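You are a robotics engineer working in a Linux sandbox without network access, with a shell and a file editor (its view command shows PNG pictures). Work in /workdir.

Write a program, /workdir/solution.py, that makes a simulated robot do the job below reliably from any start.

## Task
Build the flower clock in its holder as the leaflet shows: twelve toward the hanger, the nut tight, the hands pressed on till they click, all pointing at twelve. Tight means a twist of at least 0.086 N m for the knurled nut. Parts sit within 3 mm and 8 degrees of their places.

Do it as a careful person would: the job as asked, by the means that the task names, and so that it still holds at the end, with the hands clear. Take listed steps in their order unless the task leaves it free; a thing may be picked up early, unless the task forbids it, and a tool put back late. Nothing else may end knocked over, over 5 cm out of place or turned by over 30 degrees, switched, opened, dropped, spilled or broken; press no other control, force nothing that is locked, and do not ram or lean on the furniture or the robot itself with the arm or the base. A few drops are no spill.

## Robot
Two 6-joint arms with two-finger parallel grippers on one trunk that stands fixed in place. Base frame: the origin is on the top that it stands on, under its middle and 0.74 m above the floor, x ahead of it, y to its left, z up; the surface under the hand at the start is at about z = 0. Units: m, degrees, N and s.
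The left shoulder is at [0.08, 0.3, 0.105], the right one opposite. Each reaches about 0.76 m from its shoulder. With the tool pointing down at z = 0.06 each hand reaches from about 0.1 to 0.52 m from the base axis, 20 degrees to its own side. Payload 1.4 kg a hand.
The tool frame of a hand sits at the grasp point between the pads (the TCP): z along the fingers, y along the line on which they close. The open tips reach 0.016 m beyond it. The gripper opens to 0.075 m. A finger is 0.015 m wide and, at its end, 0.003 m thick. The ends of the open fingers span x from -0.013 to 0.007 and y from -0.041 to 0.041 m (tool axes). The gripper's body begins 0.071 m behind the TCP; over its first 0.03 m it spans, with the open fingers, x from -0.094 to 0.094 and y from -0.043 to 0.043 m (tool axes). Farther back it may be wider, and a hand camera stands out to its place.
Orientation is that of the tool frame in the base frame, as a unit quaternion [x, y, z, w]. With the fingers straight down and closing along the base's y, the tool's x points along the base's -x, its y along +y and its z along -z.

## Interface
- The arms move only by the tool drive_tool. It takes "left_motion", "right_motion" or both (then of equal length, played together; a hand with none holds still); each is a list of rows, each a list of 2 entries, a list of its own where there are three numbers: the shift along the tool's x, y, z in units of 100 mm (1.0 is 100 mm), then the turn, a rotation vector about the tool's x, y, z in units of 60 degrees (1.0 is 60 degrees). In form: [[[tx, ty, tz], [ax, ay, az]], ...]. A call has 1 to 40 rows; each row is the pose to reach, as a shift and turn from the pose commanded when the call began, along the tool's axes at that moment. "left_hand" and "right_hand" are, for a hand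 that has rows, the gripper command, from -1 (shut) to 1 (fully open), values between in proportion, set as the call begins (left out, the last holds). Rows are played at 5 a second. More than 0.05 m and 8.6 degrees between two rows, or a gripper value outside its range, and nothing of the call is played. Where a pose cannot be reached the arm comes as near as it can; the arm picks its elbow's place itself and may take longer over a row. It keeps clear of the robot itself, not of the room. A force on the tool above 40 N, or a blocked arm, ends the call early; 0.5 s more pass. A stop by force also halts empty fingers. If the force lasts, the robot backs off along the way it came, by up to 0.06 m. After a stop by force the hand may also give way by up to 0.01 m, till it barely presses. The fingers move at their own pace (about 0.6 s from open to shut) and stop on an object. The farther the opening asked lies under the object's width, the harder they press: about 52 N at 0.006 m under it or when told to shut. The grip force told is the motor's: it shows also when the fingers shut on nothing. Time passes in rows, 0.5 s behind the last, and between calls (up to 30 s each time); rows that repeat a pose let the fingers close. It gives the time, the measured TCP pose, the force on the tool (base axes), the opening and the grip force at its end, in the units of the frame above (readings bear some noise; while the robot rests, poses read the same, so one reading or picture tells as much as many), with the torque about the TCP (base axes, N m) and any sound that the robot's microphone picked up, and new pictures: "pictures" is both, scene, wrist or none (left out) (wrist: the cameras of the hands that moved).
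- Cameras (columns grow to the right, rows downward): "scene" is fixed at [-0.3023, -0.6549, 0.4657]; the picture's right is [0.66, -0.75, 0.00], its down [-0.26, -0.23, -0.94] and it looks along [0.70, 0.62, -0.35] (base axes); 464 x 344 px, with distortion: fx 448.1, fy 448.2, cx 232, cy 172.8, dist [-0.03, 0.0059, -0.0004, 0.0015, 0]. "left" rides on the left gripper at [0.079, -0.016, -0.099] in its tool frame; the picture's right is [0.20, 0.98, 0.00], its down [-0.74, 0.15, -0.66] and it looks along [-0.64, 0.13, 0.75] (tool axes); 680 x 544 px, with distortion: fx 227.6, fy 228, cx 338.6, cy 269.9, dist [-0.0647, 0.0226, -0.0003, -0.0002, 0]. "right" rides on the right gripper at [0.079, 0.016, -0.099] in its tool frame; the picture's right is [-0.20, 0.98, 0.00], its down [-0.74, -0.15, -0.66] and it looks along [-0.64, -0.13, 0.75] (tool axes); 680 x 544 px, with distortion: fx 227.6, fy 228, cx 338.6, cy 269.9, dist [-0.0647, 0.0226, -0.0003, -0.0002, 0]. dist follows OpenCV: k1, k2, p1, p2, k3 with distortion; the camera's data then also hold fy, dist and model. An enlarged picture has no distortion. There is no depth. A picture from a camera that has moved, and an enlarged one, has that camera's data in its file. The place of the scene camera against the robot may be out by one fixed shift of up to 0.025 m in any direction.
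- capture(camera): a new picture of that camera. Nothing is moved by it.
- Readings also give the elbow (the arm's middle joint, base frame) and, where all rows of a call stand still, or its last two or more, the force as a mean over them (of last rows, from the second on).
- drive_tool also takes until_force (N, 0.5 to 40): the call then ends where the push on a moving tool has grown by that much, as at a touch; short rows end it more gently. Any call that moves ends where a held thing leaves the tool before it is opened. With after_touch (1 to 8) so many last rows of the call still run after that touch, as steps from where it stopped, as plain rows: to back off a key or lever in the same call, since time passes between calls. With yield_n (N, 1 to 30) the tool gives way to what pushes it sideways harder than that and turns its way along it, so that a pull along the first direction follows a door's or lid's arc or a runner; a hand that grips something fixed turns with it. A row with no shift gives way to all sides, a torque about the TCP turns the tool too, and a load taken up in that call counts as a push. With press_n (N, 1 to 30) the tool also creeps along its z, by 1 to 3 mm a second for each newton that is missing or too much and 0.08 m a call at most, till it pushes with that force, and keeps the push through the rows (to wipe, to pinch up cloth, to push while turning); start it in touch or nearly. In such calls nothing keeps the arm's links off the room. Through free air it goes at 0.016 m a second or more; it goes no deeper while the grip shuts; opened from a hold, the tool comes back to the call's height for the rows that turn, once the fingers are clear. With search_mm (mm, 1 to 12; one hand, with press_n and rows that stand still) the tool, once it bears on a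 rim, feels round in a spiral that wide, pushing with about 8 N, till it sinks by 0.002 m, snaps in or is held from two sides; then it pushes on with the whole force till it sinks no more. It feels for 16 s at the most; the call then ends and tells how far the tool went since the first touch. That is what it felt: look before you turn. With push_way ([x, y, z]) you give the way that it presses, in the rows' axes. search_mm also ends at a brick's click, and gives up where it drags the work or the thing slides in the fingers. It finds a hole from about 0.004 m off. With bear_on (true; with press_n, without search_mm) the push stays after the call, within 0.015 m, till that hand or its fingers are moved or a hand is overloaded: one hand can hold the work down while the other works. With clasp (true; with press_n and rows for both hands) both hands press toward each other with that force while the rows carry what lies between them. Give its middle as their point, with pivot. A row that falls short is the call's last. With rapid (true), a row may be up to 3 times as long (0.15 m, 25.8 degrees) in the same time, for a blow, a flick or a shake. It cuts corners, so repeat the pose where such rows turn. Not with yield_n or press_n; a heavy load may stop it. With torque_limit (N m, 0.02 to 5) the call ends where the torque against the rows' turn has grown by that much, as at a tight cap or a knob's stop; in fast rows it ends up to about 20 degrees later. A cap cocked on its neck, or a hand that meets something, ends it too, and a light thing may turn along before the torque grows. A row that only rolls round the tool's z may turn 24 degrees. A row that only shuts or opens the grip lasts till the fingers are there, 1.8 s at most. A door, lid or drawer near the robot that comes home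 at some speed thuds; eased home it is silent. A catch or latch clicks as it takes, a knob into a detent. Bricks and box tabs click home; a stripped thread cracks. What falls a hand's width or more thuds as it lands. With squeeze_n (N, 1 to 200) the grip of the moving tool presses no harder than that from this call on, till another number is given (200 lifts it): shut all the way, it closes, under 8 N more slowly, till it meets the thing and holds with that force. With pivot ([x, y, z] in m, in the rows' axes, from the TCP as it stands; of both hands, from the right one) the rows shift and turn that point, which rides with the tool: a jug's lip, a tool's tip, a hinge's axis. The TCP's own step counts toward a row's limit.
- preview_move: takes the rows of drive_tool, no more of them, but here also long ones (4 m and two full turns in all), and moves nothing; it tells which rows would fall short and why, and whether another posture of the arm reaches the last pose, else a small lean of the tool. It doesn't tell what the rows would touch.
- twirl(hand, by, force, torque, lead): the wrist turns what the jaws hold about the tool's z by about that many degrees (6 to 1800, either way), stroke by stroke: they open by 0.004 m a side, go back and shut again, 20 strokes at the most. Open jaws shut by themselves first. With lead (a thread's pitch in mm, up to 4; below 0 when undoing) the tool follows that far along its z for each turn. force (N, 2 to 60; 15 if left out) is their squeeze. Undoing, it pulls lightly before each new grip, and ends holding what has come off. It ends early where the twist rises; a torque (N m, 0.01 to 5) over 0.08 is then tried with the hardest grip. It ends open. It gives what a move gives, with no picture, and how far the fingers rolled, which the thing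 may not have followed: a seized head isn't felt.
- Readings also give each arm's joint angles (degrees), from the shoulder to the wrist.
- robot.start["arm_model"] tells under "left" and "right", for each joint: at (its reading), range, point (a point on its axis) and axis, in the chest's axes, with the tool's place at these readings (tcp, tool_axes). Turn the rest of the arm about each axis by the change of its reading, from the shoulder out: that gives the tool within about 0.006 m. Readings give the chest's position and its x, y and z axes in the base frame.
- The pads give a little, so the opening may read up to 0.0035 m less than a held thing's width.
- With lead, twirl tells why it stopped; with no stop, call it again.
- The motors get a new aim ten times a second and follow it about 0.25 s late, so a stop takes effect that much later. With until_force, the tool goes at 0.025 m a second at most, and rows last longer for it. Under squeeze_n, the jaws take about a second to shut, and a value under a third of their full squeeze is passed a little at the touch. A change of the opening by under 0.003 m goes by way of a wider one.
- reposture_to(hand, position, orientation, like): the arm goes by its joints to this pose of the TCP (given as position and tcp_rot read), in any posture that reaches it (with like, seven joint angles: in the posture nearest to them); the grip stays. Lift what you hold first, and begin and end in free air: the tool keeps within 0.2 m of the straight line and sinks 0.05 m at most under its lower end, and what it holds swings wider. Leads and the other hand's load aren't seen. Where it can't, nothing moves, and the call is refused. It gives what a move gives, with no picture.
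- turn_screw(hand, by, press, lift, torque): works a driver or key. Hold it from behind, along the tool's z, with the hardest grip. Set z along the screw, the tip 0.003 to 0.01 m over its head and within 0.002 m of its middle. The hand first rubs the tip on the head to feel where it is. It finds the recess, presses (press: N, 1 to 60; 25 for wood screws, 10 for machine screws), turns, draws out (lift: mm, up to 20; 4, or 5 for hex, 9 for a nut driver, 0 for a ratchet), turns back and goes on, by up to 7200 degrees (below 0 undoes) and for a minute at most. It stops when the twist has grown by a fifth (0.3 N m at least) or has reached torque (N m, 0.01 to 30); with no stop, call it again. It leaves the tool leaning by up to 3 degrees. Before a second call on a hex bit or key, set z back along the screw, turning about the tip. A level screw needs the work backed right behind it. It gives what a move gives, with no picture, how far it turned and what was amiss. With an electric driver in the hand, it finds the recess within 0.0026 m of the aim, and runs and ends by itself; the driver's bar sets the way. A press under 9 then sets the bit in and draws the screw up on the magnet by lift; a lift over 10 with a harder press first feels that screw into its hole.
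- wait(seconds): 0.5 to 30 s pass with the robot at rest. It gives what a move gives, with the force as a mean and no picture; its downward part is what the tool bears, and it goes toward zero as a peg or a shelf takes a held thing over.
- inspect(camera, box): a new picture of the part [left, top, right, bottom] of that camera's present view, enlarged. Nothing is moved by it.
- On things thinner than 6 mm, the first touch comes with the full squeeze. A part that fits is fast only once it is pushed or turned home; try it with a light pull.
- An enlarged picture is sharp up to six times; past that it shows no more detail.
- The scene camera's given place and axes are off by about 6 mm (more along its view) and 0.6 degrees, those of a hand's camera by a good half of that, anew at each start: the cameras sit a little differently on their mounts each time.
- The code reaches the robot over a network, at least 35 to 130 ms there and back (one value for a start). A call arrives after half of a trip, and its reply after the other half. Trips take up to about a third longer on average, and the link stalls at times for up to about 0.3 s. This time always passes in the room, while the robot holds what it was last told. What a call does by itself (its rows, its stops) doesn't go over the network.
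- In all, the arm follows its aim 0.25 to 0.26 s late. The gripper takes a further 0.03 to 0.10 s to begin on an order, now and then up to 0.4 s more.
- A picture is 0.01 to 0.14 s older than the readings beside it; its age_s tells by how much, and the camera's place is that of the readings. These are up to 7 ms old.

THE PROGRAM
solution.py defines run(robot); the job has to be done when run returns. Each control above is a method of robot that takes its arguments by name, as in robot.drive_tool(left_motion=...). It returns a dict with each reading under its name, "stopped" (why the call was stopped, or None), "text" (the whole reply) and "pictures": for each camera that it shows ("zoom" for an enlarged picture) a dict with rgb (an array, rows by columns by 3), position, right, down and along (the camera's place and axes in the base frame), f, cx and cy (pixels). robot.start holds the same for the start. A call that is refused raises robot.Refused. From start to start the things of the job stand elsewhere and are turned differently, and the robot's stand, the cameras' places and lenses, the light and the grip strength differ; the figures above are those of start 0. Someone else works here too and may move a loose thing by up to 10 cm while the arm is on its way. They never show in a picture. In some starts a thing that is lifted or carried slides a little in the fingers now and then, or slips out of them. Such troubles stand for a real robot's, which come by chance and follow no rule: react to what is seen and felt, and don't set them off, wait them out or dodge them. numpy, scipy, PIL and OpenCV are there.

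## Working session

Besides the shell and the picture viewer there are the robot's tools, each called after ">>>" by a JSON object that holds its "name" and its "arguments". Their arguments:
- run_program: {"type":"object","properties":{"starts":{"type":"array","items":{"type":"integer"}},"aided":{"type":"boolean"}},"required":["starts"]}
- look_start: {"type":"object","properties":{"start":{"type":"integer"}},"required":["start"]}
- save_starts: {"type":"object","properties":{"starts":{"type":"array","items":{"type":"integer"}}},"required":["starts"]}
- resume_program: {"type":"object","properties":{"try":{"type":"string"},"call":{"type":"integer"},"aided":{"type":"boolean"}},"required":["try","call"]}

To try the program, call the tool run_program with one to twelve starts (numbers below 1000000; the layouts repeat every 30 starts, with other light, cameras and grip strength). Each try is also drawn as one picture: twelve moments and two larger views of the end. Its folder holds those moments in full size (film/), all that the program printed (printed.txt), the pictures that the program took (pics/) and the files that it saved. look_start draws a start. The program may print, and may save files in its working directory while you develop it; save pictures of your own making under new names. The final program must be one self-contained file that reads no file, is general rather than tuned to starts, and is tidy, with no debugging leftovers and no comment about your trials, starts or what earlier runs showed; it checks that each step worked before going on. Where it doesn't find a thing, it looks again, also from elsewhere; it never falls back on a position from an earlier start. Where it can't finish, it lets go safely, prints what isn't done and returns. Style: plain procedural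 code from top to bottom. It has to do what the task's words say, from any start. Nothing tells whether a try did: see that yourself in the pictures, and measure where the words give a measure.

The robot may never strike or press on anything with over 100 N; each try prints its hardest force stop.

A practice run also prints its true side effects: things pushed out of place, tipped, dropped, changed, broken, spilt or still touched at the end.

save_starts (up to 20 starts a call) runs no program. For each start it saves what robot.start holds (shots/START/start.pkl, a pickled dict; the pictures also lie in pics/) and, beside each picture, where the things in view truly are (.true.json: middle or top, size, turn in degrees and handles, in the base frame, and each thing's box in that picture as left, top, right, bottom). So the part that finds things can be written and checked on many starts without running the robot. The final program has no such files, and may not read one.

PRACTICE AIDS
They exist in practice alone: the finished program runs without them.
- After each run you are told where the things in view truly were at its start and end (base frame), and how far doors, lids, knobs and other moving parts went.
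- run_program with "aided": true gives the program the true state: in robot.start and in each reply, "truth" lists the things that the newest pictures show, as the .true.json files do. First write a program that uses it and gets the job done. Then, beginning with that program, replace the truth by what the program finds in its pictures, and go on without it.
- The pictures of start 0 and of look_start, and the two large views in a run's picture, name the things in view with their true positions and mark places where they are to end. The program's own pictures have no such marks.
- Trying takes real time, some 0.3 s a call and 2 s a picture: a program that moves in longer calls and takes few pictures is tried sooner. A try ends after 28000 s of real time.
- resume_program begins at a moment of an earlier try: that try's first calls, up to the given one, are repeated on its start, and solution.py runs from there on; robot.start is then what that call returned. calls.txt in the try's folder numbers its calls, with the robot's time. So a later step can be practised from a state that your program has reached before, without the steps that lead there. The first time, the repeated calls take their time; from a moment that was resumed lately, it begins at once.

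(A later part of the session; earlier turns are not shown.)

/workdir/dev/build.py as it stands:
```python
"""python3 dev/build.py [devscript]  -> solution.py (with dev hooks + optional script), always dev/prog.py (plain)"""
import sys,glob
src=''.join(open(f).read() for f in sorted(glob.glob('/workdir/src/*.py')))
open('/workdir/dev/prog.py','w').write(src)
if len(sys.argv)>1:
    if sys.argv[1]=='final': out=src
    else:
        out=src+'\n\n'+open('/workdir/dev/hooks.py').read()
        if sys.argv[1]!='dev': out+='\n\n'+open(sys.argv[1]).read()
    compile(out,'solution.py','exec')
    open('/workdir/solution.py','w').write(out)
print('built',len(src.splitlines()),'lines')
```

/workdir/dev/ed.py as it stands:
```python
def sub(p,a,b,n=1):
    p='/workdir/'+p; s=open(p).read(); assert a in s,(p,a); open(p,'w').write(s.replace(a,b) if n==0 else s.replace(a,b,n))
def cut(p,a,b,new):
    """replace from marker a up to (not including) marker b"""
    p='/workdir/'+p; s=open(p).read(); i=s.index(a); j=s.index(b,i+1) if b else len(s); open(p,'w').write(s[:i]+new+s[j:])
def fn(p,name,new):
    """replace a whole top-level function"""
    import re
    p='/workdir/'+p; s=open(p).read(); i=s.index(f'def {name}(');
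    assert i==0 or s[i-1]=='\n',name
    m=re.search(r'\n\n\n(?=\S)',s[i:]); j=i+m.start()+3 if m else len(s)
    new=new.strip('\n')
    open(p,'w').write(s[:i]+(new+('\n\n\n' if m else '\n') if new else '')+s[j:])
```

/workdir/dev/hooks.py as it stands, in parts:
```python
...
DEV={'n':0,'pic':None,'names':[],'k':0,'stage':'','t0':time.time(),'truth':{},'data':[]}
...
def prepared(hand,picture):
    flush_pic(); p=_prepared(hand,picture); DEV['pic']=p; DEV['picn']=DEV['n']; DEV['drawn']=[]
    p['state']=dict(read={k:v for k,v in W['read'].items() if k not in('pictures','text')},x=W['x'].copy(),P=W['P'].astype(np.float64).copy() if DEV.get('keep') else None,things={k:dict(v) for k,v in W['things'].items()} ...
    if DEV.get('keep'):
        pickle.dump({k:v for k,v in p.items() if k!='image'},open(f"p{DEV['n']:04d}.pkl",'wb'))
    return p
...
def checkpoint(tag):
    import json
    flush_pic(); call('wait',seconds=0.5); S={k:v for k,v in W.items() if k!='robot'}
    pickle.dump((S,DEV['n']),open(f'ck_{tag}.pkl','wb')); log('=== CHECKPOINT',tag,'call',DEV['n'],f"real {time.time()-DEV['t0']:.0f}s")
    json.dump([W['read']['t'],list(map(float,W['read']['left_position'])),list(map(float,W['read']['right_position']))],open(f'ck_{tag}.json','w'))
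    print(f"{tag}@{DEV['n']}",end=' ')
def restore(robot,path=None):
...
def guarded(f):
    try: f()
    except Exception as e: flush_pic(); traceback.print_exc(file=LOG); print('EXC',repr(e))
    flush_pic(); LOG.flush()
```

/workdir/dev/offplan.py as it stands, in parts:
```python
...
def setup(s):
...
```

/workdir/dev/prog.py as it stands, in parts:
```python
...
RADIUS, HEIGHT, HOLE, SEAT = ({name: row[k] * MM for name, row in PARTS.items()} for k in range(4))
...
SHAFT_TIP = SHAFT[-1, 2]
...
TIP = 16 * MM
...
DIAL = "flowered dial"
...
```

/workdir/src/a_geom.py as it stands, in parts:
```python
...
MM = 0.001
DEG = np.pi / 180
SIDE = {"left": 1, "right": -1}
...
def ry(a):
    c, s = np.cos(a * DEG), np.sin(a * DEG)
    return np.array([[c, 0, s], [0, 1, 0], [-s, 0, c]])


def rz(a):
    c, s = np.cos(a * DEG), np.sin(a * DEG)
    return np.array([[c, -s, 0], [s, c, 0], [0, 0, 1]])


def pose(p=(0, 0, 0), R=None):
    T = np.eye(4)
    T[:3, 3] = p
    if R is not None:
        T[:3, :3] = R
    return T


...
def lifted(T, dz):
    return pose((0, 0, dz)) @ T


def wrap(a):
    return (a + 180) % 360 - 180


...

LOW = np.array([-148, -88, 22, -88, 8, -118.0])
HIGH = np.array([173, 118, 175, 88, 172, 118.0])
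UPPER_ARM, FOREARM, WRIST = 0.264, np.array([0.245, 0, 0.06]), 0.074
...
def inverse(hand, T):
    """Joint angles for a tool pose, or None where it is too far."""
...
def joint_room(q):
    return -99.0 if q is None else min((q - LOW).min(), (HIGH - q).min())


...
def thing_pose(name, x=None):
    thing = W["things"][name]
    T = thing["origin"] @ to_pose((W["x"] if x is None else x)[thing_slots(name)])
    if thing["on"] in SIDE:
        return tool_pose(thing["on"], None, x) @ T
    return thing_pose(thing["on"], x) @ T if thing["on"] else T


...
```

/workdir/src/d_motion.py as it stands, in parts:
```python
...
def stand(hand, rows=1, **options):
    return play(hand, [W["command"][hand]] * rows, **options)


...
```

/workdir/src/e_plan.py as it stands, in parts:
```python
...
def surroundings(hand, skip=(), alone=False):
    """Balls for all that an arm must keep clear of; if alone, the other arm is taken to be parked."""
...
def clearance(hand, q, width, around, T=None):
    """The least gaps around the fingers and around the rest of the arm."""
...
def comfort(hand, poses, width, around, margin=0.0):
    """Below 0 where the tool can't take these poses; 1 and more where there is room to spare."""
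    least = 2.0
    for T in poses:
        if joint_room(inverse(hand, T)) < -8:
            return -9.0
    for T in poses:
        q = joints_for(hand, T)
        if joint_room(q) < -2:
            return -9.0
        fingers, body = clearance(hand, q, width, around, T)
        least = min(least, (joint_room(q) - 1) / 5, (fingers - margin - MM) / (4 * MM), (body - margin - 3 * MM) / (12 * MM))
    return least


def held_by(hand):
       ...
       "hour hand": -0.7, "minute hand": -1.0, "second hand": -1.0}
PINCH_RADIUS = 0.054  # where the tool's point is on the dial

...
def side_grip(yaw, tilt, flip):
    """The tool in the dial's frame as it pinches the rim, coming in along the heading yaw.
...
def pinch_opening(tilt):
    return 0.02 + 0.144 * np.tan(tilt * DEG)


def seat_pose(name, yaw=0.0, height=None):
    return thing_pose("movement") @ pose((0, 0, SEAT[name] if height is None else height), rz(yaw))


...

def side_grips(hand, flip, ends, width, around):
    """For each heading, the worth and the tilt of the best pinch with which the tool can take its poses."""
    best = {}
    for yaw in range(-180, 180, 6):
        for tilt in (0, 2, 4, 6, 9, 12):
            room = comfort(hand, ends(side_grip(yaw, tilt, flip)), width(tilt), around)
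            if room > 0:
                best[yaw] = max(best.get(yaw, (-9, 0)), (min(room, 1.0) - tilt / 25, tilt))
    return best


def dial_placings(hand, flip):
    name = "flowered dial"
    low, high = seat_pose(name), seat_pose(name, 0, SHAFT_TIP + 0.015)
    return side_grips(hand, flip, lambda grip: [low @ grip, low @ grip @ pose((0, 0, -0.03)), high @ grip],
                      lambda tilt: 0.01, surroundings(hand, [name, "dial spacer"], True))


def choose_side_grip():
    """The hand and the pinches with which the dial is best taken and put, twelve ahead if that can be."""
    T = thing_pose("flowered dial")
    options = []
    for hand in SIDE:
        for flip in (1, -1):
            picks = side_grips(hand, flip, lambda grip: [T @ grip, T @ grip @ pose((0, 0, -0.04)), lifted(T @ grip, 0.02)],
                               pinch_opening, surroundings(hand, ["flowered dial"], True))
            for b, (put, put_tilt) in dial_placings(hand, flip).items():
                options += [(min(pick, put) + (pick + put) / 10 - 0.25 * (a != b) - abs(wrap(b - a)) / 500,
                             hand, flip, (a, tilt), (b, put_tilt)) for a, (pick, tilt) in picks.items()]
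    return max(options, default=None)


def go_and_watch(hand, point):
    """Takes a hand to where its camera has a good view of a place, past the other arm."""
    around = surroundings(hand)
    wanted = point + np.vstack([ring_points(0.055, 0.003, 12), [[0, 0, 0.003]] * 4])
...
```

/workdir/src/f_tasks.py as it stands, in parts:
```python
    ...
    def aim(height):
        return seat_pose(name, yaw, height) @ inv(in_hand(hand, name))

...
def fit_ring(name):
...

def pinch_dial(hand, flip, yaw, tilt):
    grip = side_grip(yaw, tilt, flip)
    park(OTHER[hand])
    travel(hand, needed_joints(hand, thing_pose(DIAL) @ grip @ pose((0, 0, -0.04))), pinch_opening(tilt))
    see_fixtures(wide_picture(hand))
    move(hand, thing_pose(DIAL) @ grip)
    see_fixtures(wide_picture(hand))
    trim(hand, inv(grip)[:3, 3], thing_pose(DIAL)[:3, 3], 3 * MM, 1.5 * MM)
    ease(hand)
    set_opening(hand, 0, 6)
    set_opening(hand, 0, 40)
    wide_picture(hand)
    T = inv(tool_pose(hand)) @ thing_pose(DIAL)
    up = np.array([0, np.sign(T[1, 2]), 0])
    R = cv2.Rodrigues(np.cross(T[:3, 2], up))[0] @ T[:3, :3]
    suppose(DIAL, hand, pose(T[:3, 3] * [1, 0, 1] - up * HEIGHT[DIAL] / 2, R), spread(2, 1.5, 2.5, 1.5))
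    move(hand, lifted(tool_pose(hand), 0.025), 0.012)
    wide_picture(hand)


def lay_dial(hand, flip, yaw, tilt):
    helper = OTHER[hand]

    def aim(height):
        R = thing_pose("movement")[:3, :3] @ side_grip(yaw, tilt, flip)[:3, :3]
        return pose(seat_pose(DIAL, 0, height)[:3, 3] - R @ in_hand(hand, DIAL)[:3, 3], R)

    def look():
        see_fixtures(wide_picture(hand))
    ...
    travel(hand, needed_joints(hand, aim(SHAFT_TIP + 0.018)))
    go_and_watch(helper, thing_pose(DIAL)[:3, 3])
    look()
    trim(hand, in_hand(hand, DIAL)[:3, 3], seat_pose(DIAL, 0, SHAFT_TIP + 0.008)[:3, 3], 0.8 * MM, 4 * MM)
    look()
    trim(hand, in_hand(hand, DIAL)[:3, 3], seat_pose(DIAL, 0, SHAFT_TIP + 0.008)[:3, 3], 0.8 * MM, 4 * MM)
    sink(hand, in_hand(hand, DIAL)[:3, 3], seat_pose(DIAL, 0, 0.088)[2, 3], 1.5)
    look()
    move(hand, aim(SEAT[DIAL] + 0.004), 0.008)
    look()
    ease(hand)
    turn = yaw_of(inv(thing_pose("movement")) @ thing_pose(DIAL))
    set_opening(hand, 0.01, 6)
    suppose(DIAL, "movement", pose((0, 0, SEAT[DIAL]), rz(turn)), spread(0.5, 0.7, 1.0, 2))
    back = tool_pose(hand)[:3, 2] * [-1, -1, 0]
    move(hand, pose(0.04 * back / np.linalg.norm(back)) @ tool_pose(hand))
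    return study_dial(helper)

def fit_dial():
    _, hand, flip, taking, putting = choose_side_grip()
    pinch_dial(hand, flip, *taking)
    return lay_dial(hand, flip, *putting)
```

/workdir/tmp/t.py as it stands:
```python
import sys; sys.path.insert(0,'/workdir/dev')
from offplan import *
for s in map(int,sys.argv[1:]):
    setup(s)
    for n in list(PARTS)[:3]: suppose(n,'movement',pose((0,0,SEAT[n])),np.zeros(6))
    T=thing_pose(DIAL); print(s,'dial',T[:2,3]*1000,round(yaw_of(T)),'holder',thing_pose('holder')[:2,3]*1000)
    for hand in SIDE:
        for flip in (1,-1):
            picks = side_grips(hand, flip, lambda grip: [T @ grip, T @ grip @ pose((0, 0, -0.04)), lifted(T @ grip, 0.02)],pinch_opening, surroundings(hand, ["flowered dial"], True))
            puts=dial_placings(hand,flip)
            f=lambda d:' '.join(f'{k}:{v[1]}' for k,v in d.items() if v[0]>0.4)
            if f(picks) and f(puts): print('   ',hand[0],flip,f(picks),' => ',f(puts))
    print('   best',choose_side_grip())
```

```bash
cd /workdir; sed -i 's/-88, 8, -118.0/-88, 2, -118.0/; s/88, 172, 118.0/88, 178, 118.0/' src/a_geom.py; sed -i 's/for tilt in (0, 2, 4, 6, 9, 12):/for tilt in (0, 2, 4, 6, 9, 12, 15):/' src/e_plan.py; python3 dev/build.py; sed -i 's/v\[0\]>0.4/v[0]>0.3/' tmp/t.py
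(python3 tmp/t.py 0 4 5 8 > tmp/a.txt & python3 tmp/t.py 10 15 16 9 > tmp/b.txt; wait); cat tmp/a.txt tmp/b.txt | sed 's/np.float64//' | grep -v "   r "
cat > tmp/t2.py <<'E'
import sys; sys.path.insert(0,'/workdir/dev')
from offplan import *
setup(10); T=thing_pose(DIAL); hand='left'
around=surroundings(hand,[DIAL],True)
for flip in (1,-1):
  for yaw in range(-150,151,15):
    out=[]
    for tilt in (3,9,15):
        G=T@side_grip(yaw,tilt,flip); q=inverse(hand,G)
        if q is not None and joint_room(q)>-15: out.append(f'{tilt}: {q.round()} {joint_room(q):.0f} {np.array(clearance(hand,q,0.03,around))*1000}')
    if out: print(flip,yaw,*out)
E
python3 tmp/t2.py
```

```text
built 1609 lines
0 dial [326.1 254. ] 14 holder [355. -10.]
    l 1 18:9 24:15  =>  -78:9 -72:12 -66:15 -48:15 -42:12 -36:9 -30:9 -6:12 0:12 12:9
    l -1 -72:15  =>  -102:9 -96:6 -90:6 -84:12 -78:12 -72:12 -66:12 -60:9 -54:9 -48:15 -24:15 -18:9
   best (0.788, 'right', -1, (30, 4), (30, 9))
4 dial [348.4 177.1] 7 holder [355. -10.]
    l 1 -6:12 0:12 6:12 12:9 18:9 24:15  =>  -72:15 -66:15 -48:15 -42:12 -36:9 -30:9 -6:12 0:12 12:9
    l -1 -84:15 -78:9 -72:9 -66:9 -60:9 -54:12  =>  -102:15 -48:15 -24:15 -18:9
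   best (0.796, 'right', 1, (12, 2), (12, 9))
5 dial [294.7 474.2] -30 holder [355. 190.]
    l 1 96:9 102:12 108:12  =>  6:12 12:6 18:9 24:9 30:9 36:15
    l -1 18:12 24:9 30:9 36:9 42:15  =>  -72:12 -66:12 -60:12 -54:9 -48:6 -42:15
   best (0.7100000000000001, 'right', -1, (120, 2), (48, 2))
8 dial [262.4 226.4] -8 holder [305.  40.]
   best ((0.34587153601413084), 'right', 1, (60, 4), (60, 15))
10 dial [305.1 226.6] -1 holder [305.  40.]
    l 1 30:15  =>  -30:15
   best ((0.4987818796542428), 'right', -1, (42, 15), (42, 9))
15 dial [223.2 211.7] -23 holder [305. -60.]
   best (0.48000000000000004, 'right', 1, (102, 15), (102, 15))
16 dial [303. 361.] 35 holder [305.  90.]
   best (0.636, 'right', 1, (66, 12), (66, 9))
9 dial [286.3 463.1] 9 holder [355. 190.]
    l 1 60:4 66:15 72:12  =>  6:12 12:6 18:9 24:9 30:9 36:15
    l -1 -18:12 -12:6  =>  -72:12 -66:12 -60:12 -54:6 -48:6 -42:15
   best (1.016, 'right', -1, (84, 2), (84, 4))
1 -90 3: [-36.  42. 121. 102.  37.  94.] -14 [7.2 1.8] 9: [-35.  35. 122.  98.  37. 102.] -10 [19.7 14.9] 15: [-34.  28. 123.  95.  38. 110.] -7 [28.8 27.7]
1 -75 3: [-41.  36. 135.  92.  27.  96.] -4 [6.7 1.8] 9: [-40.  26. 137.  87.  28. 108.] 1 [18.4 15.2] 15: [-39.  17. 137.  84.  29. 119.] -1 [29.  28.2]
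1 -60 3: [-44.  30. 150.  79.  16. 101.] 9 [15.   2.6] 9: [-43.  14. 152.  72.  17. 121.] -3 [18.3  6.3]
1 -15 15: [  63. -100.  182.   29.  135.  -74.] -12 [ 29.2 -45.8]
1 0 9: [ 77. -26. 183. -34. 163. -58.] -8 [30.8 15.7] 15: [ 74. -40. 176.  -2. 158. -49.] -1 [30.4 15.9]
1 15 3: [ 76.   6. 158.  16. 177.  -1.] 1 [27.6 17.8] 9: [ 75.  -3. 157.  20. 171.  -5.] 7 [29.6 12.1] 15: [ 74. -10. 155.  26. 165.  -9.] 13 [29.2  7.9]
1 30 3: [ 71.  37. 128.  89. 169.  74.] -1 [27.  17.8] 9: [ 71.  24. 131.  72. 167.  48.] 11 [29.2 20.9] 15: [ 70.  14. 134.  62. 163.  30.] 15 [28.8 22.6]
1 45 9: [ 65.  37. 114.  93. 159.  66.] -5 [14.9 -4.8] 15: [ 64.  29. 116.  85. 157.  52.] 3 [25.6  3. ]
1 60 15: [ 58.  39. 100. 100. 149.  63.] -12 [23.8  1.4]
-1 -90 15: [-25.  38. 102.  99.  30. -62.] -11 [27.5 27.2]
-1 -75 3: [-33.  45. 114. 102.  19. -81.] -14 [8.1 1.8] 9: [-32.  36. 116.  92.  20. -65.] -4 [19.  15.2] 15: [-31.  27. 117.  83.  23. -50.] 5 [29.2 28.2]
-1 -60 3: [-38.  36. 129.  87.  10. -72.] 1 [13.   3.6] 9: [-38.  22. 133.  69.  13. -45.] 11 [25.1 14.8] 15: [-37.  12. 135.  59.  17. -27.] 15 [30.4 19.3]
-1 -45 3: [-43.   2. 164.  -5.   3.  19.] 1 [20.1  4.6] 9: [-42.  -5. 160.  14.   9.  12.] 7 [29.6 10.7] 15: [-41. -12. 157.  22.  15.  13.] 13 [29.2 16.6]
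-1 -30 9: [-43. -29. 185. -36.  18.  61.] -10 [29.2 10.1] 15: [-41. -44. 177.  -2.  23.  52.] -2 [28.8 10.3]
-1 30 3: [  77.   30.  149.   81.  163. -100.] 7 [25.2  6.6] 9: [  77.   15.  150.   74.  162. -119.] -1 [29.2  6.1]
-1 45 3: [ 74.  37. 134.  93. 152. -96.] -5 [25.4 -1.8] 9: [  73.   27.  135.   88.  151. -107.] -0 [29.6  8.4] 15: [  72.   18.  136.   85.  150. -118.] 0 [29.2 15.6]
-1 60 3: [ 69.  43. 120. 103. 142. -94.] -15 [ 23.1 -13. ] 9: [  68.   36.  121.   99.  142. -102.] -11 [29.1  2. ] 15: [  67.   29.  122.   95.  141. -109.] -7 [30.4  2. ]
```

```bash
cd /workdir; cat > tmp/e.py <<'E'
import sys; sys.path.insert(0,'/workdir/dev')
from ed import *
p='src/e_plan.py'
sub(p,'PINCH_RADIUS = 0.054  # where the tool\'s point is on the dial','PINCH_RADIUS = 0.04  # how near the finger tips come to the dial\'s middle\nDIAL_RELEASE = 0.073  # the height at which the dial is let go')
fn(p,'side_grip','''
def side_grip(flip, aside, yaw, tilt):
    """The tool in the dial's frame as it pinches the rim, coming in along the heading yaw.

    Where the tool is tilted, the pinch lifts the near side of the dial about the far edge of its stand.
    """
    R = rz(yaw) @ ry(90 + tilt) @ rz(90 * flip)
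    middle = [0, 0, HEIGHT["flowered dial"] / 2 + 0.012 * np.tan(tilt * DEG)]
    return pose(middle + R @ [aside, 0, -TIP - np.sqrt(PINCH_RADIUS ** 2 - aside ** 2)], R)
''')
fn(p,'side_grips','''
def side_grips(hand, pinch, ends, width, around):
    """For each heading, the worth and the tilt of the best pinch with which the tool can take its poses."""
    best = {}
    for yaw in range(-180, 180, 6):
        for tilt in (0, 3, 6, 9, 12, 15):
            if best.get(yaw, [-9])[0] < 1 - tilt / 25:
                room = comfort(hand, ends(side_grip(*pinch, yaw, tilt)), width(tilt), around)
                if room > 0:
                    best[yaw] = max(best.get(yaw, (-9, 0)), (min(room, 1.0) - tilt / 25, tilt))
    return best
''')
fn(p,'dial_placings','''
def dial_placings(hand, pinch):
    name = "flowered dial"
    low, high = seat_pose(name, 0, DIAL_RELEASE), seat_pose(name, 0, SHAFT_TIP + 0.015)
    return side_grips(hand, pinch, lambda grip: [low @ grip, low @ grip @ pose((0, 0, -0.03)), high @ grip],
                      lambda tilt: 0.01, surroundings(hand, [name, "dial spacer"], True))
''')
fn(p,'choose_side_grip','''
def choose_side_grip():
    """The hand and the pinches with which the dial is best taken and put, twelve ahead if that can be."""
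    T = thing_pose("flowered dial")
    options = []
    for aside in (0, 0.025, -0.025):
        for hand in SIDE:
            for pinch in ((1, aside), (-1, aside)):
                picks = side_grips(hand, pinch, lambda grip: [T @ grip, T @ grip @ pose((0, 0, -0.04)), lifted(T @ grip, 0.02)],
                                   pinch_opening, surroundings(hand, ["flowered dial"], True))
                for b, (put, put_tilt) in dial_placings(hand, pinch).items() if picks else ():
                    options += [(min(pick, put) + (pick + put) / 10 - 0.2 * (a != b) - abs(wrap(b - a)) / 500,
                                 hand, (*pinch, a, tilt), (*pinch, b, put_tilt)) for a, (pick, tilt) in picks.items()]
        if options and max(options)[0] > 0.85:
            break
    return max(options, default=None)
''')
sub(p,'''(body - margin - 3 * MM) / (12 * MM))
''','''(body - margin - 3 * MM) / (12 * MM))
        if least < 0:
            break
''')
sub(p,'joint_room(inverse(hand, T)) < -8','joint_room(inverse(hand, T)) < -6')
p='src/f_tasks.py'
sub(p,'''def pinch_dial(hand, flip, yaw, tilt):
    grip = side_grip(yaw, tilt, flip)''','''def pinch_dial(hand, pinch):
    grip = side_grip(*pinch)''')
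sub(p,'pinch_opening(tilt))','pinch_opening(pinch[-1]))')
sub(p,'def lay_dial(hand, flip, yaw, tilt):','def lay_dial(hand, pinch):')
sub(p,'side_grip(yaw, tilt, flip)[:3, :3]','side_grip(*pinch)[:3, :3]')
sub(p,'aim(SEAT[DIAL] + 0.004)','aim(DIAL_RELEASE + 2 * MM)')
fn(p,'fit_dial','''
def fit_dial():
    _, hand, taking, putting = choose_side_grip()
    pinch_dial(hand, taking)
    return lay_dial(hand, putting)
''')
E
python3 tmp/e.py; cat > dev/s1.py <<'E'
def run(robot):
    def job():
        restore(robot); DEV['keep']=True
        fit_dial(); checkpoint('dial')
        fit_ring('brass washer'); checkpoint('wash')
    guarded(job)
E
python3 dev/build.py dev/s1.py;  (python3 dev/offplan.py $(seq 0 9) > tmp/a.txt & python3 dev/offplan.py $(seq 10 19) > tmp/b.txt; wait); cat tmp/a.txt tmp/b.txt | sed 's/| was.*| hou/| hou/; s/han.*| spa/spa/'
```

```text
built 1617 lines
0 spa r1.2/10 | DIAL r 0.79 ((-1, 0.025, 30, 3), (-1, 0.025, 30, 9)) | hou r1.2/10 | min r1.2/10 | sec r1.2/10 20s
1 spa r0.9/25 | DIAL r 0.92 ((1, 0, 90, 3), (1, 0, 90, 6)) | hou r1.2/10 | min r1.2/10 | sec r1.2/10 6s
2 spa l1.2/10 | DIAL r 1.06 ((1, 0, 96, 3), (1, 0, 96, 3)) | hou r1.0/15 | min r1.0/15 | sec r1.0/15 7s
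3 spa r0.9/20 | DIAL r 1.06 ((1, 0, 96, 3), (1, 0, 96, 0)) | hou r0.9/20 | min r0.9/20 | sec r0.8/20 9s
4 spa r1.2/10 | DIAL r 0.92 ((1, 0, 12, 3), (1, 0, 12, 6)) | hou r1.2/10 | min r1.2/10 | sec r1.2/10 7s
5 spa l1.2/10 | DIAL r 0.75 ((-1, 0, 120, 3), (-1, 0, 66, 3)) | hou l1.1/10 | min l1.0/15 | sec l0.6/30 12s
6 spa r1.2/10 | DIAL r 0.82 ((1, 0, 66, 3), (1, 0, 84, 3)) | hou r1.0/10 | min r1.1/10 | sec r1.1/10 14s
7 spa r1.2/10 | DIAL r 0.92 ((1, 0, 12, 3), (1, 0, 12, 6)) | hou r1.2/10 | min r1.2/10 | sec r1.2/10 7s
8 spa r1.2/10 | DIAL r 0.65 ((1, 0.025, 66, 6), (1, 0.025, 66, 9)) | hou r1.1/10 | min r1.1/10 | sec r1.1/10 12s
9 spa l1.2/10 | DIAL r 0.90 ((-1, 0, 84, 3), (-1, 0, 84, 3)) | hou l1.0/10 | min l0.6/30 | sec r0.4/45 6s
10 spa r1.2/10 | DIAL r 0.67 ((1, 0.025, 42, 3), (1, 0.025, 90, 3)) | hou r1.1/10 | min r1.1/10 | sec r0.7/10 17s
11 spa l1.2/10 | DIAL r 0.92 ((1, 0, 30, 3), (1, 0, 30, 6)) | hou r0.9/20 | min r0.9/20 | sec r0.9/20 7s
12 spa r1.2/10 | DIAL r 0.91 ((1, 0, 72, 6), (1, 0, 72, 6)) | hou r1.1/10 | min r1.1/10 | sec r1.1/10 5s
13 spa l0.0/40 | DIAL r 0.92 ((1, 0, 84, 3), (1, 0, 84, 6)) | hou r1.1/10 | min r1.1/10 | sec r1.1/10 7s
14 spa r1.0/20 | DIAL r 1.02 ((1, 0, 90, 3), (1, 0, 90, 3)) | hou r0.9/20 | min r0.9/20 | sec r0.9/20 6s
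15 spa r0.9/5 | DIAL r 0.92 ((1, -0.025, 78, 6), (1, -0.025, 78, 3)) | hou r1.2/10 | min r1.2/10 | sec r1.2/10 12s
16 spa r1.0/15 | DIAL r 0.65 ((-1, 0.025, 42, 12), (-1, 0.025, 42, 6)) | hou l1.1/10 | min r0.9/20 | sec r0.9/20 13s
17 spa r1.0/20 | DIAL r 0.87 ((-1, 0.025, 36, 3), (-1, 0.025, 36, 6)) | hou r0.9/20 | min r0.9/20 | sec r0.9/20 13s
18 spa l1.2/10 | DIAL r 0.92 ((1, 0, 30, 3), (1, 0, 30, 6)) | hou r0.9/20 | min r0.9/20 | sec r0.9/20 8s
19 spa l1.2/10 | DIAL r 0.91 ((1, 0, 90, 6), (1, 0, 90, 6)) | hou r1.1/10 | min r1.1/10 | sec r1.1/10 5s
```

>>> {"name": "resume_program", "arguments": {"try": "010_start0", "call": 206, "aided": true}}

```text
start 0: the program ran to its end; ended at 385 s after 122 calls; force stops 0; side effects: none; picture: runs/012_start0/film.png
truly, at the start (base frame, m): steel hanger middle [0.291, 0.374, 0.021], turned -76.0 degrees; rubber gasket middle [0.399, 0.4, 0.021], turned -76.0 degrees; dial spacer middle [0.381, -0.286, 0.012], turned -74.0 degrees; flowered dial middle [0.326, 0.254, 0.064], turned -76.0 degrees; brass washer middle [0.304, -0.25, 0.021], turned -82.0 degrees; knurled nut middle [0.244, -0.258, 0.024], turned -82.0 degrees; hour hand middle [0.28, -0.309, 0.023], turned -82.0 degrees; minute hand middle [0.295, -0.368, 0.023], turned -82.0 degrees; second hand middle [0.305, -0.427, 0.023], turned -82.0 degrees; dial board middle [0.348, 0.311, 0.034], turned -76.0 degrees; hands board middle [0.315, -0.335, 0.012], turned -82.0 degrees; clock movement middle [0.355, -0.01, 0.067], turned -90.0 degrees; clock leaflet middle [0.604, -0.068, 0.133], turned -87.0 degrees; clock holder middle [0.355, -0.01, 0.024], turned -90.0 degrees; cork block middle [0.615, 0.61, 0.018], turned -102.0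 degrees; cd spindle middle [0.625, -0.63, 0.043], turned 90.0 degrees
truly, at the end (base frame, m): dial spacer middle [0.355, -0.011, 0.064], turned -33.0 degrees; flowered dial middle [0.355, -0.01, 0.068], turned -90.0 degrees; brass washer middle [0.355, -0.011, 0.07], turned -50.0 degrees; knurled nut middle [0.244, -0.258, 0.024], turned -82.0 degrees; hour hand middle [0.28, -0.309, 0.023], turned -82.0 degrees; minute hand middle [0.295, -0.368, 0.023], turned -82.0 degrees; second hand middle [0.305, -0.427, 0.023], turned -82.0 degrees; clock movement middle [0.355, -0.011, 0.067], turned -90.0 degrees; clock holder middle [0.355, -0.01, 0.024], turned -90.0 degrees; clock leaflet middle [0.604, -0.068, 0.133], turned -87.0 degrees; dial board middle [0.348, 0.311, 0.034], turned -76.0 degrees; hands board middle [0.315, -0.335, 0.012], turned -82.0 degrees
dial@259 wash@328
```

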